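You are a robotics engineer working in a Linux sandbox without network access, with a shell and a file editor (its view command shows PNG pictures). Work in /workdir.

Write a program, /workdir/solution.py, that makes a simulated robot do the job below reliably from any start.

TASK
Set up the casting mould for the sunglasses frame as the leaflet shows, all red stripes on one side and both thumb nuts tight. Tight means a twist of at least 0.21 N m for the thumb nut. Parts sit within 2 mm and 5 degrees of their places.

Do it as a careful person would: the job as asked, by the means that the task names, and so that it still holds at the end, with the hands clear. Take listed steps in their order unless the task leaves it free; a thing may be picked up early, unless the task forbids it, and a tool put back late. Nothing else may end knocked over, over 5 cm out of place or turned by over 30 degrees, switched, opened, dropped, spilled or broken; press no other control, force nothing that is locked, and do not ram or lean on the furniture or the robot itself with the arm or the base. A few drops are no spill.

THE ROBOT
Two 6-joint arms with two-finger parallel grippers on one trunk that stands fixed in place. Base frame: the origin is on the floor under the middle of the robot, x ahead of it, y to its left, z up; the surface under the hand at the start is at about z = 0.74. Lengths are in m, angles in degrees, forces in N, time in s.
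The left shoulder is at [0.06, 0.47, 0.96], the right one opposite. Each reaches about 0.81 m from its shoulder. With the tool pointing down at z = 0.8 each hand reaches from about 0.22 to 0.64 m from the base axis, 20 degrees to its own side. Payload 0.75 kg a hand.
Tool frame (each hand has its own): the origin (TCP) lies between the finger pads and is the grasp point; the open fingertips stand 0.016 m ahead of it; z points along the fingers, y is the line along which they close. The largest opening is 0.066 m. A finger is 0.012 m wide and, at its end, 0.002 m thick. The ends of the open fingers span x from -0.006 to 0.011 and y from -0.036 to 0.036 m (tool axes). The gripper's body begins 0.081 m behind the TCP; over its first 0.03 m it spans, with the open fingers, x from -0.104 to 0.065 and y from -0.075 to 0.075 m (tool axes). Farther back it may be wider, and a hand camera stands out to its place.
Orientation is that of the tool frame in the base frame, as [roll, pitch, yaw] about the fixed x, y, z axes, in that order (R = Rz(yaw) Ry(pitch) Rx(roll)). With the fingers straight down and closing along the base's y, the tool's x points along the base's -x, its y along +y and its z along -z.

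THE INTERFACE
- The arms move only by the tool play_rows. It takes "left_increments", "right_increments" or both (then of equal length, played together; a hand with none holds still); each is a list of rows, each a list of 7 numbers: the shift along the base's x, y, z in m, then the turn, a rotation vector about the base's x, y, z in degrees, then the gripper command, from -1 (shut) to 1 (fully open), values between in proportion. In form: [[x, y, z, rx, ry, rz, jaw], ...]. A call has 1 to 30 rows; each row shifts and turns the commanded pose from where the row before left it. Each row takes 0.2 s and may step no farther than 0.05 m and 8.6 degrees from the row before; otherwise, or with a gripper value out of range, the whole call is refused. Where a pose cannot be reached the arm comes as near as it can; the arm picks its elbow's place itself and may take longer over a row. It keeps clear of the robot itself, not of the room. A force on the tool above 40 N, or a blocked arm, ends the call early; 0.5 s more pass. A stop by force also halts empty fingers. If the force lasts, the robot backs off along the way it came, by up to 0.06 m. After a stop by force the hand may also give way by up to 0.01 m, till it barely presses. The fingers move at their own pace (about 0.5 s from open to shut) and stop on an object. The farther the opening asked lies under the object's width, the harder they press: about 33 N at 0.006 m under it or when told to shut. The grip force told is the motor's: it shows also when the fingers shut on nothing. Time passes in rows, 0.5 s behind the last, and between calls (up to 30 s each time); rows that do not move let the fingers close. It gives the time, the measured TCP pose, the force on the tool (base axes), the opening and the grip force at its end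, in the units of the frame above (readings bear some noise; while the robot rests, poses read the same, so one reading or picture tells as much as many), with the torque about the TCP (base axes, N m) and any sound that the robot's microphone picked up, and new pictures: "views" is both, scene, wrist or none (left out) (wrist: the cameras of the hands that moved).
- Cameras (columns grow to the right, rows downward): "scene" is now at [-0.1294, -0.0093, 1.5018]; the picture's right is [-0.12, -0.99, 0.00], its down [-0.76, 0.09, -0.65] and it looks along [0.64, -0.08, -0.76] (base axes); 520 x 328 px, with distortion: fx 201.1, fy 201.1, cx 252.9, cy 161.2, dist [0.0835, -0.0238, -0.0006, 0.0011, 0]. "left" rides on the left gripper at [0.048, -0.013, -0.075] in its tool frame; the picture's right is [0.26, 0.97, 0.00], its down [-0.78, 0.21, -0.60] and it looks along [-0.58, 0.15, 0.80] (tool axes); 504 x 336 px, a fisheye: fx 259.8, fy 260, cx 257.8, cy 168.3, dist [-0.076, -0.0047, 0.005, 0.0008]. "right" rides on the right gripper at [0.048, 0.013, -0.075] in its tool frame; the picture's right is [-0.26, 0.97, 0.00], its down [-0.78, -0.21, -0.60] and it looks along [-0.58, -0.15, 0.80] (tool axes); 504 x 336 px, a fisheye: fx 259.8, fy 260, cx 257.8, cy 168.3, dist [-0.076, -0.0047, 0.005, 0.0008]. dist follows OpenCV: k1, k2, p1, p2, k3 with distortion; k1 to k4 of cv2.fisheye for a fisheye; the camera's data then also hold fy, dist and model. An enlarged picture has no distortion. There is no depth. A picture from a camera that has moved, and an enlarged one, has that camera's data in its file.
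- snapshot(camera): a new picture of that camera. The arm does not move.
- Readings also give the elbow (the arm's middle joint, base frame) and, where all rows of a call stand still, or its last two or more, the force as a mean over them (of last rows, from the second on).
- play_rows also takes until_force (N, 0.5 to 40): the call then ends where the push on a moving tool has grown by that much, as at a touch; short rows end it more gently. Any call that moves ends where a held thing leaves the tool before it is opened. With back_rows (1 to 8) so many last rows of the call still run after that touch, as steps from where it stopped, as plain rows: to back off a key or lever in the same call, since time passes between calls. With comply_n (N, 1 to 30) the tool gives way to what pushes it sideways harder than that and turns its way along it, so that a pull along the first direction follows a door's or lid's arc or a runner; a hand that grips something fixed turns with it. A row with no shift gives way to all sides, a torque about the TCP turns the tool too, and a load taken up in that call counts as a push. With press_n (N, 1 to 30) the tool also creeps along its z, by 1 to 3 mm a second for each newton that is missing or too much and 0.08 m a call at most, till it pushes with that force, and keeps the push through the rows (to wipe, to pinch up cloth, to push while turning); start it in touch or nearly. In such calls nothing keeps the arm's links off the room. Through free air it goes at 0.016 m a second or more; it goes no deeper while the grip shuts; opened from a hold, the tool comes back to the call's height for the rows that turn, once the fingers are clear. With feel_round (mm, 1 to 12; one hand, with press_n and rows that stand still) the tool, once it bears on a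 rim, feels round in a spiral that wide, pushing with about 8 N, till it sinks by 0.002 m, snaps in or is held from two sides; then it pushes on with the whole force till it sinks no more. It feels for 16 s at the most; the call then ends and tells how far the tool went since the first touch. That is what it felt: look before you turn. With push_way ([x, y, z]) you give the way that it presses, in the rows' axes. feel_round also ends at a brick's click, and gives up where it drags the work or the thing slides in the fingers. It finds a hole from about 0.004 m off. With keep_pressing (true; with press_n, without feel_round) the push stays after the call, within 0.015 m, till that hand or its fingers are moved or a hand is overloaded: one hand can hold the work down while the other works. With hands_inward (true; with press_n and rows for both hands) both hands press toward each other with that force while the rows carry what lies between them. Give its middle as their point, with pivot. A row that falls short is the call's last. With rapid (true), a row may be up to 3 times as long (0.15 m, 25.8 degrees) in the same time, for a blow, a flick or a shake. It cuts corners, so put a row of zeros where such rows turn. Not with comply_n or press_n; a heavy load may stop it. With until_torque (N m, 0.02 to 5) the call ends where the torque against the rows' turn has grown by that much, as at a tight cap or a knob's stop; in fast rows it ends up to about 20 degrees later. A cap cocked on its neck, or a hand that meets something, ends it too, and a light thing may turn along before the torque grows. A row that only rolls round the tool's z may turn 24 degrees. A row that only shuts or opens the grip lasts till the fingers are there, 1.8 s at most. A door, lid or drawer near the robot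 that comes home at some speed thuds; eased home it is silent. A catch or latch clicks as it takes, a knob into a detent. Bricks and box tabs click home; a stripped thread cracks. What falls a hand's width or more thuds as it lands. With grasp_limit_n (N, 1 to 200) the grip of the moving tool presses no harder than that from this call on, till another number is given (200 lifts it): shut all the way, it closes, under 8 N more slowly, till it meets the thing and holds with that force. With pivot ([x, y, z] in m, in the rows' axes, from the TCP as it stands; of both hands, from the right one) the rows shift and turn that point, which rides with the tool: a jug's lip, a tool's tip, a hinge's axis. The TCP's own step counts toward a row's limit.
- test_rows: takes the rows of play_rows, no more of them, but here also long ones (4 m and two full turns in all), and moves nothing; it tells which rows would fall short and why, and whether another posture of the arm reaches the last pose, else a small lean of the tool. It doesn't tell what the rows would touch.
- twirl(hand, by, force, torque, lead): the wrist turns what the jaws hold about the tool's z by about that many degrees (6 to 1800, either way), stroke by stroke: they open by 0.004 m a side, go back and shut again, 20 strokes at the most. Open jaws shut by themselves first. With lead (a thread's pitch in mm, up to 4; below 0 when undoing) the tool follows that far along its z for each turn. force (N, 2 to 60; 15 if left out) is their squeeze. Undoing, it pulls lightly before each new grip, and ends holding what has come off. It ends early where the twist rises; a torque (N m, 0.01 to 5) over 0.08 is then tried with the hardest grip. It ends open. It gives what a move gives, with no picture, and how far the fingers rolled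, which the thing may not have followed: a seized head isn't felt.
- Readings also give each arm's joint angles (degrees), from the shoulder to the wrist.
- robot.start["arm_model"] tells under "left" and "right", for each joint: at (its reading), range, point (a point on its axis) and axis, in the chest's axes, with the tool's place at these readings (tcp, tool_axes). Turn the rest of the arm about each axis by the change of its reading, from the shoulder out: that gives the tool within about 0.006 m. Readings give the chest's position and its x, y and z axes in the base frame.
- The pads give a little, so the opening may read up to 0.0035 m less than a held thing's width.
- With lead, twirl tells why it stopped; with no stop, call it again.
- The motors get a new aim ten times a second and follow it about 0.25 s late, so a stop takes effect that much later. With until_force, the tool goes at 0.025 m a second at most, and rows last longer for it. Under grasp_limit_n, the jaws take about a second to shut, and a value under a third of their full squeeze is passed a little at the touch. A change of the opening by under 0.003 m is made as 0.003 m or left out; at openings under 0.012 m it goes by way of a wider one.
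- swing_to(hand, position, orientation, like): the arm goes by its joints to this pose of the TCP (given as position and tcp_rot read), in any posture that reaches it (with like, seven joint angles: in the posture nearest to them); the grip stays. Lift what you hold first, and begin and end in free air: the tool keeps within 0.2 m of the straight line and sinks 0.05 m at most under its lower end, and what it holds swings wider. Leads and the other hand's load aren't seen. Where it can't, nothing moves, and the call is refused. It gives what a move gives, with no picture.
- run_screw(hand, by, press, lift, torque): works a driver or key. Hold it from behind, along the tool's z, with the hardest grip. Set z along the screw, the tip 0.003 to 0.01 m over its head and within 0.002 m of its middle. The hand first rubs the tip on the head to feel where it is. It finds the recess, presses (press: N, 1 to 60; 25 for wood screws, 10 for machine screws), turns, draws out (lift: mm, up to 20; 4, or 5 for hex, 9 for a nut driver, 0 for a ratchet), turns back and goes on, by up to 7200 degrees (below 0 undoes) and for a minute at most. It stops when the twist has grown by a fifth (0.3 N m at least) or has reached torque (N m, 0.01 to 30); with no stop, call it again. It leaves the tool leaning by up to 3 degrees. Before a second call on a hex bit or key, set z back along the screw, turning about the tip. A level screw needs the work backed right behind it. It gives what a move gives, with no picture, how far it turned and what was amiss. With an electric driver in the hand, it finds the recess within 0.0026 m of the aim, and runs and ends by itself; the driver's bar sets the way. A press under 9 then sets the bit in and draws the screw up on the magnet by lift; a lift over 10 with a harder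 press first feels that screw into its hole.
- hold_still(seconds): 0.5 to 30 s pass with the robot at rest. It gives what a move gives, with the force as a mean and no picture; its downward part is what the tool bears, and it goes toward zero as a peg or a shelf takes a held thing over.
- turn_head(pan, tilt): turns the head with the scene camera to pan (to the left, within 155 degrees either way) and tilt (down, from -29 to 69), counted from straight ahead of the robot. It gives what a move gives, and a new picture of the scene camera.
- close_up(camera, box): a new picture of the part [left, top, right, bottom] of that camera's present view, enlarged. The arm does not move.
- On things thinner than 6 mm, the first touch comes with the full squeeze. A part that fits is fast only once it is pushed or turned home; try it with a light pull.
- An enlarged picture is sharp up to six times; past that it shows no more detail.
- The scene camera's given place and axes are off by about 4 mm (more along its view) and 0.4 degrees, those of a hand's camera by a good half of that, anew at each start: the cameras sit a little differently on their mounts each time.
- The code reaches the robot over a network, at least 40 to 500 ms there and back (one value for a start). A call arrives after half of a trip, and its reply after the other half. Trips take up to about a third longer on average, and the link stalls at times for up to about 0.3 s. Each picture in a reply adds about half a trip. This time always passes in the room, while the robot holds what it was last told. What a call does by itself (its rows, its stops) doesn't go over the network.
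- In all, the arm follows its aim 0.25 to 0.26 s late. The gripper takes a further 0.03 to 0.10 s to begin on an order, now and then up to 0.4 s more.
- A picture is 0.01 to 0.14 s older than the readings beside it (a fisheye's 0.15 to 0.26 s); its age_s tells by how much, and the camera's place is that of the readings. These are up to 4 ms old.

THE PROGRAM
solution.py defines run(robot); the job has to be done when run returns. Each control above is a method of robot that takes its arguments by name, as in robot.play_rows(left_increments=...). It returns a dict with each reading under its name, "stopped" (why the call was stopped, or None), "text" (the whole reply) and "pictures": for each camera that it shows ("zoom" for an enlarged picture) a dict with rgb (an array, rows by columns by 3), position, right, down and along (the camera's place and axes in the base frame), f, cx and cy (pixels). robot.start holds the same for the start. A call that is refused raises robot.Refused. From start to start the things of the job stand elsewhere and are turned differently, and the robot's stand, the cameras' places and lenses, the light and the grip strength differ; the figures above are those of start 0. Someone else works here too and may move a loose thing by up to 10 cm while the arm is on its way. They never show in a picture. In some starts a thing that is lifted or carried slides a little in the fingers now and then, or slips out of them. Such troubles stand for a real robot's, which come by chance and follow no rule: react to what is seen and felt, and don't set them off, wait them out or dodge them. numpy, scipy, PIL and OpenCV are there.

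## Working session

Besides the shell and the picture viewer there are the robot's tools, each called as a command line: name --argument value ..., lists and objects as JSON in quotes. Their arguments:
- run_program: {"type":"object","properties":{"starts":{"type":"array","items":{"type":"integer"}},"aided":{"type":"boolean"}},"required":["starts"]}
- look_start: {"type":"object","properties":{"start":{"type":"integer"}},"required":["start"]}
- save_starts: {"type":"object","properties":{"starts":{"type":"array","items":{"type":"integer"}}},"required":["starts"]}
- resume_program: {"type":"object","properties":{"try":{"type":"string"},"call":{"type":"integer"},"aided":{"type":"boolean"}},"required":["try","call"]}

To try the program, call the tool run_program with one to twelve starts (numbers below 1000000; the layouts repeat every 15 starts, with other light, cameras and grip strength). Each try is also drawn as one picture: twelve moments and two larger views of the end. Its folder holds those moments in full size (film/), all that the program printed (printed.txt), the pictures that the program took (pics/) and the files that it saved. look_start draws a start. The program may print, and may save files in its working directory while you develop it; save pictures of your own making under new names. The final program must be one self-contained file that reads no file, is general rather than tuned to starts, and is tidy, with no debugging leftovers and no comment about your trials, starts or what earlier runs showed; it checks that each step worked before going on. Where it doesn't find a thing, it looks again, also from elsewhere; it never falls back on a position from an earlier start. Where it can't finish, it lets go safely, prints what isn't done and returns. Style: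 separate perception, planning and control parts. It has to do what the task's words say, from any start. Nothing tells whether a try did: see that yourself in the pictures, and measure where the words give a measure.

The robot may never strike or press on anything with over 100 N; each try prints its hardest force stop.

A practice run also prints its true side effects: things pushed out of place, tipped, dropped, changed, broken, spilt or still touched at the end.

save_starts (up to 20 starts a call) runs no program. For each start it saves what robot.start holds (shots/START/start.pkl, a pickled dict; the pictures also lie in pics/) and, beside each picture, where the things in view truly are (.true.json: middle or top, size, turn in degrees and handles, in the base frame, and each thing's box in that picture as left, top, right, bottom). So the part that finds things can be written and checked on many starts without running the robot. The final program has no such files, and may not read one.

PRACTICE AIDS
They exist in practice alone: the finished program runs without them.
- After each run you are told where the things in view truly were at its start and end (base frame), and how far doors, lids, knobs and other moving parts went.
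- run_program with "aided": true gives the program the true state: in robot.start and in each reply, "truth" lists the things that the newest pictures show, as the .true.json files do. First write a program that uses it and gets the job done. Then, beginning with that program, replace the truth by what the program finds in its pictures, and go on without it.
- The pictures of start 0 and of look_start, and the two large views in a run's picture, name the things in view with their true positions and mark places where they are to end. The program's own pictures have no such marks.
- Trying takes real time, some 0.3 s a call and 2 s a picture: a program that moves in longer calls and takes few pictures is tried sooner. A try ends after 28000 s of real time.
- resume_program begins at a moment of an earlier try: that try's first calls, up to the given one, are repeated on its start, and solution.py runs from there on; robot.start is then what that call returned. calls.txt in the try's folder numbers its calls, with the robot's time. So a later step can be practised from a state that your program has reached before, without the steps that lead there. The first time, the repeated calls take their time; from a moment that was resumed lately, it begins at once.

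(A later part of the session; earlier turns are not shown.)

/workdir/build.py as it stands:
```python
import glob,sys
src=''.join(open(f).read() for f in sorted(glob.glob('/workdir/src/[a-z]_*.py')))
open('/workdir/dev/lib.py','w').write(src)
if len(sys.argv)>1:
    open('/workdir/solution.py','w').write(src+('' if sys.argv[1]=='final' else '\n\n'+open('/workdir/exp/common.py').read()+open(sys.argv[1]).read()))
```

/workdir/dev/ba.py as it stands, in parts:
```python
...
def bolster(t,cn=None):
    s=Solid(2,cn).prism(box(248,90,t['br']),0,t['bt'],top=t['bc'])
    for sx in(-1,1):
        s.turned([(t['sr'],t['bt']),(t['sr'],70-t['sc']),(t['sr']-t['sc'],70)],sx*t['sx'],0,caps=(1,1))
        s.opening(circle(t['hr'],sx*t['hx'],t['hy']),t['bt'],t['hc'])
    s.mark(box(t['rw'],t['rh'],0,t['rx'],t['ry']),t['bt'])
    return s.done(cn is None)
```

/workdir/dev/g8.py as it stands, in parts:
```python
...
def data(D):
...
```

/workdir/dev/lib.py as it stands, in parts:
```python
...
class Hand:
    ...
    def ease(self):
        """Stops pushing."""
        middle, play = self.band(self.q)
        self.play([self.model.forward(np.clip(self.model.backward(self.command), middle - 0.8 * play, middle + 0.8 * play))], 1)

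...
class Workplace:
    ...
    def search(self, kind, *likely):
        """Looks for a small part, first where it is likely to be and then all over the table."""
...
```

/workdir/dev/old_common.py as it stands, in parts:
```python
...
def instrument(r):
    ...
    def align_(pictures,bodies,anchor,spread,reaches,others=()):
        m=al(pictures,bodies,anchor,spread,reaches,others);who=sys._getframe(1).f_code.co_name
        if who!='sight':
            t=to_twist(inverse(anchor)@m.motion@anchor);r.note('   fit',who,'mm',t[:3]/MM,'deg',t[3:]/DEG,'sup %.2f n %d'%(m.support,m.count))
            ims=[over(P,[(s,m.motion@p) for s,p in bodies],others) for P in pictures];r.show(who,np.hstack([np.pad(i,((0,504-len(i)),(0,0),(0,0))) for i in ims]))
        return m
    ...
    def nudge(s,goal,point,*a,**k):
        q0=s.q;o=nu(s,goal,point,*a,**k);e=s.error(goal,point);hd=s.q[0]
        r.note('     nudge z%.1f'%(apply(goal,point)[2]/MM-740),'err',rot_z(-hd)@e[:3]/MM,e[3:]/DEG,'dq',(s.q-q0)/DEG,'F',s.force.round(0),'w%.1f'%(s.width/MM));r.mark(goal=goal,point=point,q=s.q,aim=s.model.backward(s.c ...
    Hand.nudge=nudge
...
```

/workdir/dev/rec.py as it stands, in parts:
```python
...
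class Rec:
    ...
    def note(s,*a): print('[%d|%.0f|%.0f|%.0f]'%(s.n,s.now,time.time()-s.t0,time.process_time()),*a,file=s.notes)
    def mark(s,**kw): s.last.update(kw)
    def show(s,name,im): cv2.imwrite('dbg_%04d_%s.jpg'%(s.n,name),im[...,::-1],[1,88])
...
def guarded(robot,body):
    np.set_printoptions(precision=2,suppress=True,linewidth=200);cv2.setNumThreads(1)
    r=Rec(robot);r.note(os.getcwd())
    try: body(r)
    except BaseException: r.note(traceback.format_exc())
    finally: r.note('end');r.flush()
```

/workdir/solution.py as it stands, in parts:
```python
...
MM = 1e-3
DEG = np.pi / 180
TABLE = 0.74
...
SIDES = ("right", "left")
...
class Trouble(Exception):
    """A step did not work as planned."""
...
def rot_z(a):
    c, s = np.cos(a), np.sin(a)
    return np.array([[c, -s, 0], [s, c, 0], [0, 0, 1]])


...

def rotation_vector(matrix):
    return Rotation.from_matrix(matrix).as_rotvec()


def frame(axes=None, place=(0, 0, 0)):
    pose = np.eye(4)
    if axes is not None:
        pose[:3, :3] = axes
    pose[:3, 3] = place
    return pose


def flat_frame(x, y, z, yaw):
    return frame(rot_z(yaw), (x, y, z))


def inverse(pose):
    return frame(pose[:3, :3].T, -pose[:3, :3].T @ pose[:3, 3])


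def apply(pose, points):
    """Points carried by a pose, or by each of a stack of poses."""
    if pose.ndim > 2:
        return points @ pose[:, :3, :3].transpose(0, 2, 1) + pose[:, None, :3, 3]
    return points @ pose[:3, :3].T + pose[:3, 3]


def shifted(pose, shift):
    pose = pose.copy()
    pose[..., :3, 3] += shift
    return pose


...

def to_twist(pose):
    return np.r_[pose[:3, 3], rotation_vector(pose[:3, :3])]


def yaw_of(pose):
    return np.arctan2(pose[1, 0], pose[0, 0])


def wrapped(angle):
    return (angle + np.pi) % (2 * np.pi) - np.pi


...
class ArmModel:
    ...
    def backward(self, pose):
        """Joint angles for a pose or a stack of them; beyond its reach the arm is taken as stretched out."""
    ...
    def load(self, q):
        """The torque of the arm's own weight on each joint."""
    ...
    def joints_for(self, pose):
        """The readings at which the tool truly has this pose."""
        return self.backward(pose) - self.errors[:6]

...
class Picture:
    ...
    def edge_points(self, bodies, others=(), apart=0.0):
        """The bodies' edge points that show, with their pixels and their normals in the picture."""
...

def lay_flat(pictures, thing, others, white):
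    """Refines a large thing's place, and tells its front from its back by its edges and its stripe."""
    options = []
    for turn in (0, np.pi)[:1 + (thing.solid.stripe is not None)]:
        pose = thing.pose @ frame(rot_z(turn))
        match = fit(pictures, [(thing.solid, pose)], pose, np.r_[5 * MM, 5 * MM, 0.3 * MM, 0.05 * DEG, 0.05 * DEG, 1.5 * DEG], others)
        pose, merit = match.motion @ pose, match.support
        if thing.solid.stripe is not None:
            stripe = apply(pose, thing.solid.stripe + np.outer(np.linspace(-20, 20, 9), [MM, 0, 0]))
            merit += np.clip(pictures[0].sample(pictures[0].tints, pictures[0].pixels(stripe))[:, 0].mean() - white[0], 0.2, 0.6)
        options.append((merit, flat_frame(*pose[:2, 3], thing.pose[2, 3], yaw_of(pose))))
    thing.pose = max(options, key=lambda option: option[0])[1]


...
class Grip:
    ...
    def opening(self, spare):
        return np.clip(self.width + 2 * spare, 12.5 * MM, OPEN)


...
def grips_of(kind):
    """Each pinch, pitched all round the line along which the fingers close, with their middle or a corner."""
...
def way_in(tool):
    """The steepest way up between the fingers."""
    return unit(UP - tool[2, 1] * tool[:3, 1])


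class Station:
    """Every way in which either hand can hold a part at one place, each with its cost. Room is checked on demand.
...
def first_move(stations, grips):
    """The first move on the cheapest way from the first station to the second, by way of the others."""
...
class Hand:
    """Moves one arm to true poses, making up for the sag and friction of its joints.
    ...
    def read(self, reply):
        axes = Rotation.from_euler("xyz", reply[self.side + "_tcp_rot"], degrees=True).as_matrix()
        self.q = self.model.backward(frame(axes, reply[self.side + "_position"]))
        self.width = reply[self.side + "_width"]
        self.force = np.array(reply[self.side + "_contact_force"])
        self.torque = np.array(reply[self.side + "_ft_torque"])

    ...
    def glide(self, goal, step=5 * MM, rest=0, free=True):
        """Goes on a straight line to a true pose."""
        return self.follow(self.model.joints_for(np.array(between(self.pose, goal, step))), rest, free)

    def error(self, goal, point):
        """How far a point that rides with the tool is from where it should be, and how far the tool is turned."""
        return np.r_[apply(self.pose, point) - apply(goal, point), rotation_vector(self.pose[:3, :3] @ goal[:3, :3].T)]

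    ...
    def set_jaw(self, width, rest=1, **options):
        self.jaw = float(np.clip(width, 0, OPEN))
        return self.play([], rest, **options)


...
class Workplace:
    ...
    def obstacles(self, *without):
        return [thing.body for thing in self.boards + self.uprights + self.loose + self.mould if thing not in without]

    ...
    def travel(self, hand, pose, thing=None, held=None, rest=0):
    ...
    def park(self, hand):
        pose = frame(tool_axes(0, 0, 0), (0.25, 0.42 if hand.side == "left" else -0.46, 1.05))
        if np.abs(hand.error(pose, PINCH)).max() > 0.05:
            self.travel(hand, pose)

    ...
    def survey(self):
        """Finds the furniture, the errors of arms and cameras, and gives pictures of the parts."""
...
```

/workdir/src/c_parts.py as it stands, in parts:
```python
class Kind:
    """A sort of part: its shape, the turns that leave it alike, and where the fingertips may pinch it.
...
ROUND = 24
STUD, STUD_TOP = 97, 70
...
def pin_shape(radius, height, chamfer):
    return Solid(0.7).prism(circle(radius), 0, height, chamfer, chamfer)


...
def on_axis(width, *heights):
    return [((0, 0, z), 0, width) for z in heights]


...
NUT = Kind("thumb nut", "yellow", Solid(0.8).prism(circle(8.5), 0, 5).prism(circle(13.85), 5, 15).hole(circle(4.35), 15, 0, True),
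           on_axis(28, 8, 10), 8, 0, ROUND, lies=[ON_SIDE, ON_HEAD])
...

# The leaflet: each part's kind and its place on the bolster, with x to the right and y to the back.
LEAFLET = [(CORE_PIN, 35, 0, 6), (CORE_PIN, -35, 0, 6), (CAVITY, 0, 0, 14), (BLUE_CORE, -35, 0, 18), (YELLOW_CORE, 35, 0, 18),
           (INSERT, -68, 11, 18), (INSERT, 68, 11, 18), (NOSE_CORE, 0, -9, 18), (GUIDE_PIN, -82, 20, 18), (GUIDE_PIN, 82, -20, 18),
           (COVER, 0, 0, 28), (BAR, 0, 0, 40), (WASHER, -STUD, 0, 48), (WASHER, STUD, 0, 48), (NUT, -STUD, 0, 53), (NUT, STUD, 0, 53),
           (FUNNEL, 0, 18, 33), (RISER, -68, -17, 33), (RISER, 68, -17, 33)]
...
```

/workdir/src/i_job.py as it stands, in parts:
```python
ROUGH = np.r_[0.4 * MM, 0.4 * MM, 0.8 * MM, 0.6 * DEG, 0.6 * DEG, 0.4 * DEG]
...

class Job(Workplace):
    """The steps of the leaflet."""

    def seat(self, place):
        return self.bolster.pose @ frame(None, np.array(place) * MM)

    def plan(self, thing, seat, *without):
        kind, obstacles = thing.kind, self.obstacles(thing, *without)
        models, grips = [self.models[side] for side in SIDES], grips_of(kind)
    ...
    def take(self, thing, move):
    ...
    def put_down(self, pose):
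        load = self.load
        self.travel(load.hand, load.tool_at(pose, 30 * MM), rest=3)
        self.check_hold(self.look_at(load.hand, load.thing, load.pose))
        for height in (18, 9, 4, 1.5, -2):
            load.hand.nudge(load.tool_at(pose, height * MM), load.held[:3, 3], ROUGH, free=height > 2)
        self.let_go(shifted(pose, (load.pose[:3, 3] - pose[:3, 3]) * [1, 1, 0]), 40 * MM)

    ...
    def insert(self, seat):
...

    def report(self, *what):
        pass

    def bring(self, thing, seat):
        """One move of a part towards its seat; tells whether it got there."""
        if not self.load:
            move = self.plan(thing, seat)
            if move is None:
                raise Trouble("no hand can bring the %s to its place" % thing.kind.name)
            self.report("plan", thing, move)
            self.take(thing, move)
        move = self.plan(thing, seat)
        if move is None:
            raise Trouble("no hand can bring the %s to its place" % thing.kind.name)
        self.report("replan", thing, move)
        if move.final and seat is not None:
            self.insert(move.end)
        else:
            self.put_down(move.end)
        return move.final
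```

```bash
cd /workdir && cat > exp/common.py <<'EOF'
import sys,pickle,json,os; sys.path.insert(0,'/workdir/dev')
from rec import guarded
import harness
def run(robot): guarded(robot,lambda r:body(harness.start(r,globals()),r))
EOF
cat > dev/harness.py <<'EOF'
import pickle,json,sys,numpy as np,cv2,glob
def over(P,bodies,others=()):
    im=P.data['rgb'].copy();_,uv,_=P.edge_points(bodies,others)
    for u,v in uv: im[int(round(v)),int(round(u))]=(255,0,255)
    return im
def saver(G,r):
    names={id(v):k for k,v in G.items() if isinstance(v,G['Kind']) or isinstance(v,G['Solid']) or isinstance(v,type) and v.__module__==G['Job'].__module__}
    names.update({id(v.solid):k+'.solid' for k,v in G.items() if isinstance(v,G['Kind'])})
    class P(pickle.Pickler):
        def persistent_id(s,o): return 'robot' if o is r else names.get(id(o))
    return P
def loader(G,r,path):
    class U(pickle.Unpickler):
        def persistent_load(s,k): return r if k=='robot' else G[k[:-6]].solid if k.endswith('.solid') else G[k]
    return U(open(path,'rb')).load()
def start(r,G):
    globals().update({k:G[k] for k in('MM','DEG','apply','inverse','to_twist','frame','rot_z','rotation_vector','Job','Hand','Thing','Move','Match')})
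    P=saver(G,r)
    def save(J):
        pic=J.table.picture;pic.__dict__.pop('grain',None)
        P(open('state_%04d.pk'%r.n,'wb')).dump(J);r.note('STATE',r.n)
    Job.save=save
    def report(s,what,thing=None,*a):
        out=[]
        for x in a:
            if isinstance(x,Match): out.append('sup %.2f n %d'%(x.support,x.count))
            elif isinstance(x,Move):
                q=[s.models[x.side].joints_for(p@x.grip.pose)/DEG for p in(x.start,x.end)];lean=[np.arccos(np.clip(-(p@x.grip.pose)[2,2],-1,1))/DEG for p in(x.start,x.end)]
                out.append('%s cost %.2f w%.0f final %s lean %.0f>%.0f q %s end %s'%(x.side,x.cost,x.grip.width/MM,x.final,*lean,q[1].round(0),(x.end[:3,3]/MM).round(0)))
            elif isinstance(x,np.ndarray) and x.shape==(6,): out.append('%s %s'%(x[:3]/MM,x[3:]/DEG))
            else: out.append(str(x))
        r.note(' ',what,thing.kind.name if getattr(thing,'kind',None) else '',*out)
        if what=='step': save(s)
    G['Workplace'].report=report;Job.report=report
    fit=G['fit']
    def fit_(pictures,bodies,anchor,spread,others=(),**k):
        m=fit(pictures,bodies,anchor,spread,others,**k);who=sys._getframe(1).f_code.co_name
        if who not in('sight','lay_flat','survey'):
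            t=to_twist(inverse(anchor)@m.motion@anchor);r.note('     fit',who,'mm',t[:3]/MM,'deg',t[3:]/DEG,'sup %.2f n %d'%(m.support,m.count))
            ims=[over(P,[(s,m.motion@p) for s,p in bodies],others) for P in pictures[:3]];r.show(who,np.hstack([np.pad(i,((0,504-len(i)),(0,0),(0,0))) for i in ims]))
        return m
    G['fit']=fit_;nu=Hand.nudge
    def nudge(s,goal,point,*a,**k):
        q0=s.q;o=nu(s,goal,point,*a,**k);e=s.error(goal,point)
        r.note('       nudge z%.1f'%(apply(goal,point)[2]/MM-740),'err',rot_z(-s.q[0])@e[:3]/MM,e[3:]/DEG,'dq',(s.q-q0)[:3]/DEG,'F',s.force.round(0),'w%.1f'%(s.width/MM))
        r.mark(goal=goal,point=point,q=s.q,aim=s.model.backward(s.command));return o
    Hand.nudge=nudge
    if r.start.get('time',0)>0.5:
        path=open('/workdir/exp/from.txt').read().strip();r.n=int(path[-7:-3]);J=loader(G,r,path);r.note('RESUMED',path);return J
    return Job(r)
def truth(r,J,kind=None):
    B=[t for t in r.truth or() if 'bolster' in t['name']]
    r.note('TRUTH',[(t['name'],np.round(np.array(t['centre'])*1e3,1).tolist()) for t in r.truth or() if kind is None or kind.name.split()[-1] in t['name'] or 'bolster' in t['name']])
EOF
python3 - <<'EOF'
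import re
p='/workdir/src/i_job.py';s=open(p).read()
s=s[:s.index('    def report(self')]+'''    def report(self, *what):
        pass

    def bring(self, kind, seat):
        """One move of a part towards its seat; tells whether it got there."""
        if not self.load:
            if not any(thing.kind is kind for thing in self.loose):
                self.search(kind)
            options = [(self.plan(thing, seat), thing) for thing in self.loose if thing.kind is kind]
            move, thing = min((option for option in options if option[0]), key=lambda option: option[0].cost, default=(None, None))
            if move is None:
                raise Trouble("no hand can bring the %s to its place" % kind.name)
            self.report("plan", thing, move)
            self.take(thing, move)
        move = self.plan(self.load.thing, seat)
        if move is None:
            raise Trouble("no hand can bring the %s to its place" % kind.name)
        self.report("replan", self.load.thing, move)
        if move.final:
            self.insert(move.end)
        else:
            self.put_down(move.end)
        return move.final

    def pull_near(self, way):
        """Draws the bolster over the table by its studs."""
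        grips, holds = grips_of(STUD_FOOT), []
        for arm, (side, x) in enumerate(zip(SIDES, (STUD, -STUD))):
            stud = self.seat((x, 0, 14))
            ends = [Station([self.models[each] for each in SIDES], STUD_FOOT, grips, pose, self.obstacles(*without))
                    for pose, without in ((stud, ()), (shifted(stud, way), self.mould))]
            ends[0].costs[1 - arm] = np.inf
            move = first_move(ends, grips)
            self.report("stud", None, move)
            hand, goal = self.hands[side], move.start @ move.grip.pose
            hand.jaw = 36 * MM
            self.travel(hand, shifted(goal, 50 * MM * way_in(goal)))
            hand.jaw = move.grip.opening(4 * MM)
            for height in (30, 15, 5, 0):
                hand.nudge(shifted(goal, height * MM * way_in(goal)), move.grip.point, ROUGH)
            holds.append((hand, move))
        for hand, _ in holds:
            hand.set_jaw(0, rest=4)
        for share in np.linspace(0, 1, int(np.linalg.norm(way) / 0.012) + 2)[1:]:
            for hand, move in holds:
                turn = rot_z(share * wrapped(yaw_of(move.end) - yaw_of(move.start)))
                hand.glide(frame(turn @ move.start[:3, :3], move.start[:3, 3] + share * way) @ move.grip.pose, 3 * MM, rest=1, free=False)
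                self.report("pull", None, hand.force, hand.width)
        right, left = (apply(hand.pose, move.grip.point) for hand, move in holds)
        self.bolster.pose = flat_frame(*(right + left)[:2] / 2, TABLE, np.arctan2(*(right - left)[1::-1]))
        for hand, _ in holds:
            hand.ease()
            hand.set_jaw(20 * MM, rest=3)
        for hand, _ in holds:
            hand.glide(shifted(hand.pose, 60 * MM * way_in(hand.pose)))
            self.park(hand)
'''
open(p,'w').write(s)
p='/workdir/src/c_parts.py';s=open(p).read()
s=s.replace('''
# The leaflet: each''','''STUD_FOOT = Kind("stud", "pale", pin_shape(4, 20, 1), on_axis(8, 7, 10), 0, 0, ROUND)

# The leaflet: each''')
open(p,'w').write(s)
EOF
cat > exp/a.py <<'EOF'
def body(J,r):
    if not J.bolster:
        J.survey();r.note([(t.kind.name,(t.middle/MM).round(0).tolist(),round(t.pose[2,2],2),round(getattr(t,'score',0),2)) for t in J.loose]);J.next=0
        J.save()
        if J.bolster.pose[0,3]>.51: J.pull_near(np.array([-.04 if J.bolster.pose[0,3]<.6 else -.15,0,0]))
    while J.next<len(LEAFLET):
        kind,*place=LEAFLET[J.next];J.report('step',None,J.next,kind.name,place)
        while not J.bring(kind,J.seat(place)): pass
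        harness.truth(r,J,kind);J.next+=1
        if kind is NUT: break
    J.save()
EOF
python3 build.py exp/a.py && python3 -c "import ast;ast.parse(open('solution.py').read())"
```

```text
(no output)
```

run_program --starts '[2,4,0,3]' --aided true

```text
start 2: the program ran to its end; ended at 250 s after 118 calls; force stops 0; side effects: mould pin is still touched; picture: runs/015_start2/film.png
truly, at the start (base frame, m): cavity plate middle [0.392, 0.245, 0.766], turned -82.0 degrees; cover plate middle [0.488, 0.258, 0.765], turned -82.0 degrees; clamp bar middle [0.567, 0.27, 0.763], turned -82.0 degrees; blue lens core middle [0.343, -0.399, 0.763], turned 93.0 degrees; yellow lens core middle [0.343, -0.272, 0.763], turned 87.0 degrees; nose core middle [0.537, -0.201, 0.763], turned -86.0 degrees; hinge insert middle [0.34, -0.193, 0.751], turned -75.0 degrees; thick washer middle [0.471, -0.233, 0.761], turned -90.0 degrees; vent riser middle [0.537, -0.247, 0.767], turned -90.0 degrees; hinge insert middle [0.388, -0.191, 0.751], turned 104.0 degrees; guide pin middle [0.458, -0.455, 0.751], turned -149.0 degrees; core pin middle [0.414, -0.428, 0.759], turned -90.0 degrees; thick washer middle [0.471, -0.289, 0.761], turned -90.0 degrees; vent riser middle [0.597, -0.454, 0.746], turned -96.0 degrees; pouring funnel middle [0.537, -0.325, 0.767], turned -90.0 degrees; thumb nut middle [0.547, -0.381, 0.759], turned 4.0 degrees
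truly, at the end (base frame, m): cavity plate middle [0.392, 0.245, 0.766], turned -82.0 degrees; cover plate middle [0.488, 0.258, 0.765], turned -82.0 degrees; clamp bar middle [0.567, 0.27, 0.763], turned -82.0 degrees; blue lens core middle [0.343, -0.399, 0.763], turned 93.0 degrees; yellow lens core middle [0.343, -0.272, 0.763], turned 87.0 degrees; nose core middle [0.537, -0.201, 0.763], turned -86.0 degrees; hinge insert middle [0.34, -0.193, 0.751], turned -75.0 degrees; core pin middle [0.483, -0.077, 0.768], turned 153.0 degrees; thick washer middle [0.471, -0.233, 0.761], turned -90.0 degrees; vent riser middle [0.537, -0.247, 0.767], turned -90.0 degrees; pouring funnel middle [0.537, -0.325, 0.767], turned -90.0 degrees; thumb nut middle [0.352, -0.344, 0.759], turned -99.0 degrees; bolster plate middle [0.479, -0.045, 0.775], turned -90.0 degrees; right mould parts board middle [0.449, -0.325, 0.751], turned -90.0 degrees; mould leaflet middle [0.771, -0.095, 0.873], turned -93.0 degrees; left mould parts board middle [0.476, 0.257, 0.749], turned -82.0 degrees

start 4: the program ran to its end; ended at 429 s after 189 calls; force stops 0; side effects: none; picture: runs/015_start4/film.png
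truly, at the start (base frame, m): cavity plate middle [0.385, 0.23, 0.766], turned -79.0 degrees; cover plate middle [0.481, 0.248, 0.765], turned -79.0 degrees; clamp bar middle [0.559, 0.262, 0.763], turned -79.0 degrees; blue lens core middle [0.328, -0.384, 0.763], turned -33.0 degrees; yellow lens core middle [0.328, -0.248, 0.763], turned 110.0 degrees; nose core middle [0.427, -0.344, 0.763], turned -124.0 degrees; hinge insert middle [0.478, -0.454, 0.751], turned -88.0 degrees; guide pin middle [0.319, -0.308, 0.751], turned -27.0 degrees; core pin middle [0.409, -0.191, 0.754], turned -17.0 degrees; thick washer middle [0.471, -0.233, 0.761], turned -90.0 degrees; hinge insert middle [0.514, -0.19, 0.751], turned -13.0 degrees; core pin middle [0.347, -0.456, 0.754], turned -44.0 degrees; thick washer middle [0.471, -0.289, 0.761], turned -90.0 degrees; vent riser middle [0.597, -0.338, 0.746], turned -90.0 degrees; pouring funnel middle [0.537, -0.325, 0.767], turned -90.0 degrees; thumb nut middle [0.426, -0.266, 0.759], turned -29.0 degrees
truly, at the end (base frame, m): cavity plate middle [0.48, -0.045, 0.761], turned -90.0 degrees; cover plate middle [0.481, 0.248, 0.765], turned -79.0 degrees; clamp bar middle [0.559, 0.262, 0.763], turned -79.0 degrees; blue lens core middle [0.42, -0.402, 0.763], turned -49.0 degrees; yellow lens core middle [0.328, -0.248, 0.763], turned 110.0 degrees; nose core middle [0.427, -0.344, 0.763], turned -124.0 degrees; hinge insert middle [0.478, -0.454, 0.751], turned -88.0 degrees; guide pin middle [0.319, -0.308, 0.751], turned -27.0 degrees; core pin middle [0.479, -0.01, 0.76], turned 124.0 degrees; thick washer middle [0.471, -0.233, 0.761], turned -90.0 degrees; vent riser middle [0.537, -0.247, 0.767], turned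 -90.0 degrees; hinge insert middle [0.514, -0.19, 0.751], turned -13.0 degrees; guide pin middle [0.578, -0.458, 0.751], turned 40.0 degrees; core pin middle [0.479, -0.08, 0.76], turned 122.0 degrees; thick washer middle [0.471, -0.289, 0.761], turned -90.0 degrees; pouring funnel middle [0.537, -0.325, 0.767], turned -90.0 degrees

start 0: the program ran to its end; ended at 876 s after 448 calls; force stops 0; side effects: mould upper is still touched; picture: runs/015_start0/film.png
truly, at the start (base frame, m): cavity plate middle [0.435, 0.284, 0.766], turned -105.0 degrees; cover plate middle [0.529, 0.258, 0.765], turned -105.0 degrees; clamp bar middle [0.606, 0.237, 0.763], turned -105.0 degrees; blue lens core middle [0.607, -0.424, 0.763], turned 152.0 degrees; yellow lens core middle [0.407, -0.251, 0.763], turned -90.0 degrees; nose core middle [0.569, -0.207, 0.763], turned 34.0 degrees; hinge insert middle [0.464, -0.223, 0.756], turned -90.0 degrees; guide pin middle [0.464, -0.305, 0.756], turned -90.0 degrees; thick washer middle [0.521, -0.233, 0.761], turned -90.0 degrees; hinge insert middle [0.367, -0.288, 0.751], turned -149.0 degrees; guide pin middle [0.366, -0.247, 0.751], turned -177.0 degrees; thick washer middle [0.521, -0.289, 0.761], turned -90.0 degrees; vent riser middle [0.45, -0.459, 0.762], turned -7.0 degrees; pouring funnel middle [0.587, -0.325, 0.767], turned -90.0 degrees; thumb nut middle [0.547, -0.384, 0.759], turned 96.0 degrees; thumb nut middle [0.45, -0.344, 0.759], turned -130.0 degrees
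truly, at the end (base frame, m): cavity plate middle [0.487, -0.042, 0.761], turned -91.0 degrees; cover plate middle [0.487, -0.043, 0.781], turned -91.0 degrees; clamp bar middle [0.606, 0.237, 0.763], turned -105.0 degrees; blue lens core middle [0.487, -0.008, 0.769], turned -91.0 degrees; yellow lens core middle [0.486, -0.077, 0.769], turned -90.0 degrees; core pin middle [0.487, -0.077, 0.76], turned 81.0 degrees; thick washer middle [0.519, -0.233, 0.761], turned -90.0 degrees; vent riser middle [0.632, -0.25, 0.762], turned -142.0 degrees; hinge insert middle [0.497, -0.11, 0.77], turned 89.0 degrees; guide pin middle [0.466, -0.124, 0.769], turned 144.0 degrees; thick washer middle [0.519, -0.289, 0.761], turned -90.0 degrees; vent riser middle [0.45, -0.459, 0.762], turned -7.0 degrees; pouring funnel middle [0.585, -0.325, 0.767], turned -90.0 degrees; thumb nut middle [0.545, -0.384, 0.759], turned 96.0 degrees; thumb nut middle [0.448, -0.344, 0.759], turned -130.0 degrees; bolster plate middle [0.487, -0.043, 0.775], turned -91.0 degrees

start 3: the program ran to its end; ended at 580 s after 280 calls; force stops 0; side effects: mould hinge is still touched; picture: runs/015_start3/film.png
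truly, at the start (base frame, m): cavity plate middle [0.506, 0.233, 0.766], turned -91.0 degrees; cover plate middle [0.603, 0.232, 0.765], turned -91.0 degrees; clamp bar middle [0.683, 0.231, 0.763], turned -91.0 degrees; blue lens core middle [0.474, -0.376, 0.763], turned 35.0 degrees; yellow lens core middle [0.462, -0.251, 0.763], turned -90.0 degrees; nose core middle [0.498, -0.409, 0.763], turned -137.0 degrees; hinge insert middle [0.493, -0.19, 0.751], turned -125.0 degrees; core pin middle [0.502, -0.458, 0.754], turned -30.0 degrees; thick washer middle [0.576, -0.233, 0.761], turned -90.0 degrees; vent riser middle [0.696, -0.193, 0.762], turned -26.0 degrees; hinge insert middle [0.519, -0.264, 0.756], turned -90.0 degrees; core pin middle [0.713, -0.242, 0.754], turned 163.0 degrees; thick washer middle [0.576, -0.289, 0.761], turned -90.0 degrees; vent riser middle [0.553, -0.457, 0.762], turned -153.0 degrees; pouring funnel middle [0.642, -0.325, 0.767], turned -90.0 degrees; thumb nut middle [0.554, -0.35, 0.759], turned 36.0 degrees
truly, at the end (base frame, m): cavity plate middle [0.479, -0.045, 0.761], turned -91.0 degrees; cover plate middle [0.603, 0.232, 0.765], turned -91.0 degrees; clamp bar middle [0.683, 0.231, 0.763], turned -91.0 degrees; blue lens core middle [0.479, -0.01, 0.769], turned -91.0 degrees; yellow lens core middle [0.478, -0.079, 0.769], turned -91.0 degrees; nose core middle [0.498, -0.409, 0.763], turned -137.0 degrees; hinge insert middle [0.493, -0.19, 0.751], turned -125.0 degrees; guide pin middle [0.585, -0.193, 0.751], turned 141.0 degrees; core pin middle [0.479, -0.08, 0.76], turned 10.0 degrees; thick washer middle [0.576, -0.233, 0.761], turned -90.0 degrees; vent riser middle [0.696, -0.193, 0.762], turned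 -26.0 degrees; hinge insert middle [0.52, -0.265, 0.756], turned -90.0 degrees; core pin middle [0.48, -0.01, 0.76], turned -136.0 degrees; thick washer middle [0.576, -0.289, 0.761], turned -90.0 degrees; pouring funnel middle [0.642, -0.325, 0.767], turned -90.0 degrees; thumb nut middle [0.554, -0.35, 0.759], turned 36.0 degrees
```

```bash
cd /workdir
grep -v nudge runs/015_start0/notes.txt | cut -c1-210 | head -230
```

```text
[0|0|0|0] /workdir/runs/015_start0
[83|122|164|55] [('cavity plate', [441.0, 283.0, 766.0], np.float64(1.0), 0), ('cover plate', [535.0, 257.0, 765.0], np.float64(1.0), 0), ('clamp bar', [612.0, 235.0, 763.0], np.float64(1.0), 0), ('blue lens co
[83|122|164|55] STATE 83
[83|122|164|55]   stud  right cost 0.61 w8 final True lean 5>5 q [37. 55. 57.  0. 72. 34.] end [ 489. -141.  754.]
[88|173|181|55]   stud  left cost 0.70 w8 final True lean 20>20 q [-44.  49.  70.  -1.  41.   3.] end [490.  53. 754.]
[96|196|197|55]   pull  [ 6.2  3.1 -9. ] 0.0075
[97|198|199|56]   pull  [ 22.4 -17.2  -7. ] 0.0078
[98|203|204|56]   pull  [12.2  8.2 -6.2] 0.0075
[99|204|206|56]   pull  [ 21.3 -16.2  -6.5] 0.0078
[100|209|212|56]   pull  [ 0.7 -2.5  1.5] 0.0078
[101|211|215|56]   pull  [ 20.  -15.3  -8.1] 0.0078
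[102|215|221|56]   pull  [ 5.9  3.3 -7.5] 0.0075
[103|217|223|56]   pull  [ 18.3 -16.2  -7.2] 0.0078
[113|238|236|56]   step  0 core pin [35, 0, 6]
[113|238|236|56] STATE 113
[113|238|236|56]   plan core pin right cost 0.61 w8 final True lean 5>5 q [  45.   56.   54.   -6.   66. -135.] end [489. -79. 746.]
[115|242|238|56]      fit take mm [ 0.87 -0.22  0.58] deg [ 0.04 -0.32  0.07] sup 0.80 n 152
[115|242|238|56]   take core pin sup 0.80 n 152
[121|253|244|56]   pinch core pin [-1.79 -0.05 -1.43] [-0.25  0.67 -0.36]
[124|258|249|56]      fit check_hold mm [ 0.01  0.03 -0.25] deg [-0.2  -0.22 -0.11] sup 0.72 n 54
[124|258|249|56]   hold core pin sup 0.72 n 54
[124|258|249|56]   replan core pin right cost 0.61 w8 final True lean 6>6 q [  45.   55.   55.   -7.   65. -135.] end [489. -79. 746.]
[130|274|261|56]      fit check_hold mm [-0.04 -0.04  0.07] deg [ 0.23  0.03 -0.04] sup 0.68 n 106
[130|274|261|56]   hold core pin sup 0.68 n 106
[130|274|261|56]      fit sight_mould mm [-1.99  0.68 -0.36] deg [-0.06  0.16 -1.06] sup 0.81 n 849
[130|274|261|56]   mould  sup 0.81 n 849
[130|274|261|56]   receiver  sup 0.81 n 849
[131|276|263|56]   near  [0.81 0.55 1.12] [-0.03 -0.05 -0.1 ]
[132|277|264|57]   near  [-0.3   0.86 -0.57] [-0.12  0.34  0.2 ]
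[133|278|264|57]   near  [0.03 0.42 0.91] [-0.32  0.24  0.08]
[134|280|266|57]   sink 2.5  [0.52 1.06 8.01] [-0.22  0.14  0.17]
[135|282|268|57]   sink 2.5  [2.35 0.61 6.3 ] [-0.22 -0.06  0.06]
[136|284|269|57]   sink 2.5  [ 1.59 -0.06  4.98] [-0.53  0.15 -0.16]
[137|286|271|57]   sink -2.5  [ 3.13 -0.13  0.1 ] [-0.23  0.03  0.03]
[141|291|275|57]      fit check_seat mm [ 0.24 -0.15  0.67] deg [-0.08 -0.52  0.25] sup 0.80 n 91
[141|291|275|57]   seat core pin sup 0.80 n 91
[141|291|275|57] TRUTH [('guide pin', [464.0, -305.0, 756.0]), ('core pin', [487.0, -78.0, 760.0]), ('guide pin', [366.0, -247.0, 751.0]), ('core pin', [628.0, -306.0, 754.0])]
[141|291|275|57]   step  1 core pin [-35, 0, 6]
[141|291|275|57] STATE 141
[141|291|275|57]   plan core pin right cost 0.70 w8 final True lean 20>20 q [ 47.  56.  56.   3.  49. -17.] end [489.  -9. 746.]
[144|300|279|57]      fit take mm [0.82 0.08 0.25] deg [-0.08 -0.07  0.18] sup 0.71 n 119
[144|300|279|57]   take core pin sup 0.71 n 119
[150|311|284|57]   pinch core pin [-0.53 -0.08  0.04] [ 0.04  0.7  -0.05]
[153|316|291|57]      fit check_hold mm [-0.52 -0.05  0.15] deg [ 0.38 -0.62 -0.17] sup 0.82 n 71
[153|316|291|57]   hold core pin sup 0.82 n 71
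[153|316|291|57]   replan core pin right cost 0.64 w8 final True lean 19>19 q [48. 56. 55. -4. 50.  3.] end [489.  -9. 746.]
[158|326|299|57]      fit check_hold mm [ 0.01  0.03 -0.  ] deg [-0.21  0.03  0.1 ] sup 0.77 n 140
[158|326|299|57]   hold core pin sup 0.77 n 140
[158|326|300|57]      fit sight_mould mm [ 1.01  0.49 -1.12] deg [ 0.03 -0.04  0.09] sup 0.64 n 617
[158|326|300|57]   mould  sup 0.64 n 617
[158|326|300|57]   receiver  sup 0.64 n 501
[159|328|301|57]   near  [-1.45 -0.4  -0.79] [-0.38  0.42 -0.01]
[160|329|302|57]   near  [ 1.31 -0.16 -1.34] [-0.29 -0.2   0.02]
[161|330|303|57]   near  [ 1.13  0.32 -0.03] [-0.16 -0.2  -0.06]
[162|332|304|57]   sink 2.5  [1.09 0.38 7.87] [-0.22 -0.14  0.04]
[163|333|306|57]   sink 2.5  [1.   0.4  7.59] [-0.23 -0.    0.08]
[164|335|308|57]   sink 2.5  [0.79 0.37 7.45] [-0.03  0.34  0.12]
[165|337|309|57]   sink 2.5  [ 0.05 -0.84  5.14] [-0.25  0.55  0.02]
[166|339|311|57]   sink -0.4  [0.81 0.28 1.13] [-0.25  0.55 -0.09]
[170|344|315|58]      fit check_seat mm [-0.75  0.46  0.93] deg [ 0.01 -0.29  0.  ] sup 0.80 n 119
[170|344|315|58]   seat core pin sup 0.80 n 119
[170|344|315|58] TRUTH [('core pin', [487.0, -78.0, 760.0]), ('core pin', [488.0, -9.0, 760.0]), ('bolster plate', [488.0, -44.0, 775.0])]
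[170|344|315|58]   step  2 cavity plate [0, 0, 14]
[170|344|315|58] STATE 170
[170|344|315|58]   plan cavity plate left cost 1.55 w60 final True lean 40>40 q [ -41.   63.   51.  -43.   47. -103.] end [489. -43. 754.]
[174|353|321|58]      fit take mm [-4.65  1.09  1.63] deg [-0.18 -0.32  0.08] sup 0.79 n 2752
[174|353|321|58]   take cavity plate sup 0.79 n 2752
[180|365|326|58]   pinch cavity plate [-1.22  0.39  0.24] [ 0.31 -0.36  0.  ]
[184|371|333|58]      fit check_hold mm [0.47 0.15 0.43] deg [-0.27 -0.12 -0.21] sup 0.79 n 2288
[184|371|333|58]   hold cavity plate sup 0.79 n 2288
[184|371|333|58]   replan cavity plate left cost 1.13 w60 final True lean 40>40 q [ -41.   63.   51.  -43.   47. -104.] end [489. -43. 754.]
[189|379|342|58]      fit check_hold mm [-4.64 -0.03  5.84] deg [ 0.12 -1.67  0.24] sup 0.80 n 2334
[189|379|342|59]   hold cavity plate sup 0.80 n 2334
[189|379|342|59]      fit sight_mould mm [-0.71 -1.    0.89] deg [-0.07  0.42 -0.33] sup 0.83 n 823
[189|379|343|59]   mould  sup 0.83 n 823
[189|379|343|59]   receiver  sup 0.84 n 744
[192|388|349|59]   near  [ 1.26 -1.22  1.12] [0.29 0.01 0.08]
[193|389|351|59]   near  [ 0.77  0.51 -0.06] [0.62 0.6  0.25]
[194|390|352|59]   near  [-0.07  1.1  -3.32] [0.83 0.89 0.19]
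[195|392|353|59]   sink 50.5  [ 0.86 -0.95 54.91] [-0.58  0.57 -0.1 ]
[196|394|356|59]   sink 50.5  [-1.2   1.82 49.33] [0.63 0.97 0.21]
[197|396|359|59]   sink 39.3  [-1.47  0.78 38.81] [0.63 1.05 0.14]
[198|399|362|59]   sink 28.8  [-1.04 -0.24 28.47] [ 0.31  0.54 -0.01]
[199|401|365|59]   sink 18.5  [ 0.01 -0.97 22.84] [-0.01  0.1  -0.02]
[200|403|367|59]   sink 12.8  [-1.19 -0.62 15.81] [ 0.1   0.25 -0.15]
[201|405|370|59]   sink 5.8  [ 0.21 -0.94 11.38] [-0.21 -0.04 -0.09]
[202|407|373|59]   sink 1.4  [-0.59 -0.48  4.34] [-0.1   0.11 -0.23]
[203|409|375|59]   sink -2.5  [ 0.03 -1.27  3.9 ] [-0.32 -0.18 -0.16]
[204|411|379|59]   sink -2.5  [ 0.02 -0.41  2.2 ] [ 0.08 -0.2  -0.26]
[205|413|381|59]   sink -2.5  [-0.98 -0.2   1.49] [ 0.11  0.32 -0.22]
[206|415|383|59]   sink -2.5  [-0.03 -0.65  1.21] [ 0.01  0.4  -0.29]
[207|416|385|59]   sink -2.5  [-0.08 -0.52  0.59] [ 0.11  0.32 -0.23]
[212|422|391|59]      fit check_seat mm [-0.56  1.49  0.63] deg [ 0.28  0.07 -0.03] sup 0.79 n 2698
[212|422|391|59]   seat cavity plate sup 0.79 n 2698
[212|422|391|59] TRUTH [('cavity plate', [487.0, -43.0, 761.0]), ('cover plate', [529.0, 258.0, 765.0])]
[212|422|391|59]   step  3 blue lens core [-35, 0, 18]
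[212|422|391|59] STATE 212
[212|422|391|59]   plan blue lens core right cost 0.85 w38 final True lean 25>25 q [ 42.  57.  55.  20.  53. 120.] end [489.  -9. 758.]
[216|435|397|59]      fit take mm [-0.94 -1.25  0.11] deg [-0.05 -0.15 -0.01] sup 0.82 n 381
[216|435|397|59]   take blue lens core sup 0.82 n 381
[222|446|402|59]   pinch blue lens core [-1.7  -0.73 -1.41] [-0.12  1.08 -0.25]
[225|451|410|60]      fit check_hold mm [ 2.38 -0.02  0.66] deg [0.82 0.   0.15] sup 0.82 n 349
[225|451|410|60]   hold blue lens core sup 0.82 n 349
[225|451|410|60]   replan blue lens core right cost 0.99 w38 final True lean 24>24 q [ 42.  56.  57.  19.  52. 120.] end [489.  -9. 758.]
[231|467|424|60]      fit check_hold mm [-0.09  0.04  1.51] deg [-0.61 -1.48  0.14] sup 0.72 n 700
[231|467|424|60]   hold blue lens core sup 0.72 n 700
[231|467|424|60]      fit sight_mould mm [-0.17  1.44 -0.11] deg [-0.06 -1.15  0.12] sup 0.72 n 1945
[231|467|424|60]   mould cavity plate sup 0.72 n 1945
[231|467|424|60]   receiver cavity plate sup 0.73 n 1154
[232|469|425|60]   near  [0.29 2.51 2.35] [-0.42  0.36  0.13]
[233|470|426|60]   near  [-0.2  -0.36 -0.98] [-0.72  0.98  0.22]
[234|471|427|60]   near  [-0.14 -0.23  0.54] [-0.63  0.99  0.02]
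[235|473|429|60]   sink 10.5  [ 1.69  0.27 12.93] [-0.52  0.62  0.12]
[236|476|432|60]   sink 2.9  [0.67 0.09 4.53] [-0.53  0.88  0.11]
[237|477|434|60]   sink -2.5  [1.89 0.83 0.36] [-0.34  0.61  0.06]
[241|483|439|60]      fit check_seat mm [ 1.47 -0.38  0.01] deg [-0.43  0.68  0.08] sup 0.80 n 365
[241|483|439|61]   seat blue lens core sup 0.80 n 365
[241|483|439|61] TRUTH [('blue lens core', [489.0, -9.0, 769.0]), ('yellow lens core', [406.0, -251.0, 763.0]), ('nose core', [568.0, -207.0, 763.0]), ('core pin', [487.0, -78.0, 760.0]), ('core pin', [489.0, -
[241|483|439|61]   step  4 yellow lens core [35, 0, 18]
[241|483|439|61] STATE 241
[241|483|439|61]   plan yellow lens core right cost 0.62 w38 final True lean 5>5 q [ 42.  55.  54.   1.  67. 130.] end [487. -78. 758.]
[243|487|441|61]      fit take mm [-0.27 -0.62  0.74] deg [-0.3  -0.2   0.04] sup 0.76 n 472
[243|487|441|61]   take yellow lens core sup 0.76 n 472
[249|498|446|61]   pinch yellow lens core [ 0.13 -0.28  0.33] [-0.22  0.41 -0.05]
[252|503|451|61]      fit check_hold mm [1.34 0.09 0.36] deg [-0.45  0.02 -0.08] sup 0.67 n 433
[252|503|451|61]   hold yellow lens core sup 0.67 n 433
[252|503|451|61]   replan yellow lens core right cost 0.62 w38 final True lean 5>5 q [ 42.  55.  54.   2.  68. 130.] end [487. -78. 758.]
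[257|512|459|61]      fit check_hold mm [ 0.05 -0.01  0.06] deg [-0.    0.16  0.05] sup 0.65 n 866
[257|512|459|61]   hold yellow lens core sup 0.65 n 866
[257|512|460|61]      fit sight_mould mm [ 0.95 -0.24 -0.38] deg [ 0.08  0.65 -0.13] sup 0.66 n 1529
[257|512|460|62]   mould cavity plate sup 0.66 n 1529
[257|512|460|62]   receiver cavity plate sup 0.67 n 795
[258|514|461|62]   near  [-2.1   1.03 -0.41] [-0.   -0.12  0.14]
[259|516|462|62]   near  [-0.58 -0.48  0.09] [ 0.   -0.13  0.13]
[260|517|463|62]   near  [ 0.98 -0.07 -0.84] [ 0.2   0.07 -0.15]
[261|518|465|62]   sink 10.5  [ 0.2   0.5  10.41] [ 0.3   0.37 -0.26]
[262|521|469|62]   sink 0.4  [0.82 1.02 2.81] [ 0.39  0.26 -0.2 ]
[263|522|472|62]   sink -2.5  [0.78 0.93 0.72] [ 0.39  0.36 -0.2 ]
[267|528|479|62]      fit check_seat mm [ 0.2  -0.37  0.32] deg [-0.59 -0.47  0.26] sup 0.72 n 399
[267|528|479|62]   seat yellow lens core sup 0.72 n 399
[267|528|479|62] TRUTH [('blue lens core', [489.0, -9.0, 769.0]), ('yellow lens core', [488.0, -77.0, 769.0]), ('nose core', [568.0, -207.0, 763.0]), ('core pin', [487.0, -78.0, 760.0]), ('core pin', [489.0, -8
[267|528|479|62]   step  5 hinge insert [-68, 11, 18]
[267|528|479|62] STATE 267
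[267|528|479|62]   plan hinge insert right cost 2.01 w10 final True lean 35>35 q [ 42.  62.  46.  30.  51. -65.] end [502.  25. 758.]
[270|538|484|62]      fit take mm [-1.08 -0.15  0.68] deg [ 0.06 -0.22  0.78] sup 0.81 n 136
[270|538|484|62]   take hinge insert sup 0.81 n 136
[276|549|489|62]   pinch hinge insert [ 1.12 -0.09  0.45] [-0.22 -0.18 -0.18]
[279|555|495|62]      fit check_hold mm [ 0.98  0.06 -0.21] deg [ 0.26 -1.64  0.03] sup 0.77 n 126
[279|555|495|62]   hold hinge insert sup 0.77 n 126
[279|555|495|62]   replan hinge insert right cost 1.36 w10 final True lean 33>33 q [ 42.  63.  43.  27.  54. -62.] end [502.  25. 758.]
[284|565|502|62]      fit check_hold mm [0.89 0.03 1.04] deg [-0.75  0.86  0.89] sup 0.78 n 264
[284|565|502|62]   hold hinge insert sup 0.78 n 264
[284|565|502|63]      fit sight_mould mm [-0.64  0.38 -0.65] deg [0.45 0.41 0.14] sup 0.72 n 1047
[284|565|502|63]   mould cavity plate sup 0.72 n 1047
[284|565|502|63]   receiver cavity plate sup 0.74 n 421
[285|567|503|63]   near  [0.68 0.02 0.68] [-1.13  0.48  0.05]
[286|568|504|63]   near  [0.32 0.9  0.91] [-0.83  0.4   0.07]
[287|569|505|63]   near  [ 0.31 -0.52 -2.77] [-1.04  0.23 -0.18]
[288|571|506|63]   sink 4.5  [ 1.17 -0.39  4.69] [-1.13 -0.13 -0.02]
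[289|572|508|63]   sink -2.5  [1.05 0.33 3.9 ] [-0.14  0.49 -0.16]
[290|575|512|63]   sink -2.5  [1.03 0.57 1.66] [ 0.06  0.74 -0.1 ]
[291|576|516|63]   sink -2.5  [ 1.29 -0.13  1.41] [-0.15  0.75 -0.39]
[292|578|519|63]   sink -2.5  [ 1.4  -0.2   1.07] [-0.25  0.58 -0.41]
[296|584|527|63]      fit check_seat mm [-0.21  1.65  2.64] deg [-1.38  0.31 -0.34] sup 0.55 n 124
[296|584|527|63]   seat hinge insert sup 0.55 n 124
[296|584|527|63] TRUTH [('hinge insert', [501.0, 26.0, 770.0]), ('hinge insert', [367.0, -288.0, 751.0])]
[296|584|527|63]   step  6 hinge insert [68, 11, 18]
[296|584|527|63] STATE 296
[296|584|527|63]   plan hinge insert right cost 0.76 w10 final True lean 5>5 q [ 39.  53.  58.   2.  66. -53.] end [ 498. -111.  758.]
[298|590|530|63]      fit take mm [-0.05  0.5   0.91] deg [ 0.08 -0.59 -0.51] sup 0.78 n 198
[298|590|530|63]   take hinge insert sup 0.78 n 198
[304|600|534|63]   pinch hinge insert [1.75 1.1  0.57] [-0.38  0.41  0.02]
[307|606|538|63]      fit check_hold mm [0.2  0.02 0.07] deg [ 0.93 -0.22  0.28] sup 0.81 n 101
[307|606|538|63]   hold hinge insert sup 0.81 n 101
[307|606|538|63]   replan hinge insert right cost 0.66 w10 final True lean 4>4 q [ 41.  56.  51.  -7.  75. 132.] end [ 498. -111.  758.]
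[312|616|546|64]      fit check_hold mm [ 0.03  0.03 -0.12] deg [-0.14  0.05 -0.05] sup 0.75 n 202
[312|616|546|64]   hold hinge insert sup 0.75 n 202
[312|616|546|64]      fit sight_mould mm [ 0.24 -0.28 -0.64] deg [-0.17  0.63 -0.14] sup 0.68 n 1176
[312|616|547|64]   mould cavity plate sup 0.68 n 1176
[312|616|547|64]   receiver cavity plate sup 0.70 n 394
[313|618|548|64]   near  [-0.49  0.43  0.43] [-0.03  0.11  0.08]
[314|619|548|64]   near  [0.49 0.08 1.64] [ 0.07  0.01 -0.02]
[315|621|549|64]   near  [-0.02 -0.52 -0.18] [-0.13  0.2  -0.04]
[316|622|550|64]   sink 4.5  [1.4  0.7  6.34] [ 0.16 -0.1  -0.05]
[317|624|553|64]   sink -2.5  [1.25 0.9  4.25] [ 0.16 -0.01  0.03]
[318|627|557|64]   sink -2.5  [1.33 1.52 1.5 ] [0.36 0.09 0.01]
[319|628|560|64]   sink -2.5  [1.28 0.58 1.32] [0.36 0.19 0.01]
[320|629|562|64]   sink -2.5  [1.3  0.79 1.15] [0.06 0.1  0.03]
[324|635|567|64]      fit check_seat mm [0.87 0.64 1.7 ] deg [ 0.07 -0.24  0.25] sup 0.80 n 145
[324|635|567|64]   seat hinge insert sup 0.80 n 145
[324|635|567|64] TRUTH [('hinge insert', [501.0, 26.0, 770.0]), ('hinge insert', [498.0, -111.0, 770.0])]
[324|635|567|64]   step  7 nose core [0, -9, 18]
[324|635|567|64] STATE 324
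[324|635|567|64]   plan nose core right cost 1.39 w15 final True lean 10>10 q [  50.   57.   51.  -11.   66. -128.] end [480. -42. 758.]
[326|639|569|65]      fit take mm [ 0.25 -0.19  0.39] deg [-0.17 -0.32  0.36] sup 0.83 n 233
[326|639|569|65]   take nose core sup 0.83 n 233
[332|650|573|65]   pinch nose core [-0.32 -0.19 -1.47] [-0.15  0.43  0.14]
[335|656|577|65]      fit check_hold mm [0.75 0.09 0.61] deg [-0.7  -0.07  0.71] sup 0.80 n 175
[335|656|577|65]   hold nose core sup 0.80 n 175
[335|656|577|65]   replan nose core right cost 0.90 w15 final True lean 10>10 q [  50.   56.   52.  -11.   65. -128.] end [480. -42. 758.]
[341|671|587|65]      fit check_hold mm [0.02 0.   0.04] deg [ 0.09  0.07 -0.08] sup 0.76 n 350
[341|671|587|65]   hold nose core sup 0.76 n 350
[341|671|587|66]      fit sight_mould mm [-0.51 -0.3  -0.46] deg [-0.33  0.3   0.32] sup 0.66 n 2626
[341|671|587|66]   mould cavity plate sup 0.66 n 2626
[341|671|587|66]   receiver cavity plate sup 0.72 n 1061
[342|674|589|66]   near  [-1.27 -2.41 -3.23] [-0.29  0.08 -0.18]
[343|675|589|66]   near  [ 0.1   0.02 -2.68] [ 0.11 -0.12  0.08]
[344|676|590|66]   near  [-0.33 -0.57 -1.41] [-0.09  0.07  0.06]
[345|677|591|66]   sink 4.5  [0.06 0.04 4.13] [ 0.2  -0.13  0.06]
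[346|680|596|66]   sink -2.5  [1.99 1.19 2.88] [ 0.49 -0.63 -0.1 ]
[347|682|600|66]   sink -2.5  [ 2.05  0.98 -0.12] [ 0.57 -0.53 -0.4 ]
[351|687|608|66]      fit check_seat mm [ 0.01  0.37 -0.68] deg [ 0.27 -0.39 -0.42] sup 0.78 n 177
[351|687|608|66]   seat nose core sup 0.78 n 177
[351|687|608|66] TRUTH [('blue lens core', [489.0, -8.0, 769.0]), ('yellow lens core', [487.0, -77.0, 769.0]), ('nose core', [479.0, -42.0, 769.0]), ('core pin', [487.0, -78.0, 760.0]), ('core pin', [489.0, -8.
[351|687|608|66]   step  8 guide pin [-82, 20, 18]
[351|687|608|66] STATE 351
[351|687|608|66]   plan guide pin right cost 0.98 w6 final True lean 35>35 q [ 47.  58.  56.  10.  33. -22.] end [510.  39. 758.]
[353|692|611|66]      fit take mm [-1.98  0.84  0.41] deg [ 0.08 -0.07  0.08] sup 0.76 n 82
[353|692|611|66]   take guide pin sup 0.76 n 82
[360|704|615|66]   pinch guide pin [ 0.81 -0.42  0.94] [-0.01 -0.21  0.05]
[363|710|622|66]      fit check_hold mm [ 1.3 -0.2 -0.7] deg [ 0.49 -0.34  0.05] sup 0.81 n 54
[363|710|622|66]   hold guide pin sup 0.81 n 54
[363|710|622|66]   replan guide pin right cost 0.77 w6 final True lean 35>35 q [ 47.  58.  55.  11.  34. -23.] end [510.  39. 758.]
[368|720|630|67]      fit check_hold mm [ 0.01 -0.02  0.1 ] deg [-0.06 -0.02  0.03] sup 0.74 n 108
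[368|720|630|67]   hold guide pin sup 0.74 n 108
[368|720|630|67]      fit sight_mould mm [ 0.46  0.91 -0.68] deg [-0.43  0.13 -0.44] sup 0.64 n 1317
[368|720|630|67]   mould cavity plate sup 0.64 n 1317
[368|720|630|67]   receiver cavity plate sup 0.65 n 492
[369|723|632|67]   near  [ 0.32 -0.06  0.46] [ 0.2  -0.02  0.  ]
[370|724|632|67]   near  [0.57 0.37 1.46] [ 0.33 -0.18 -0.07]
```

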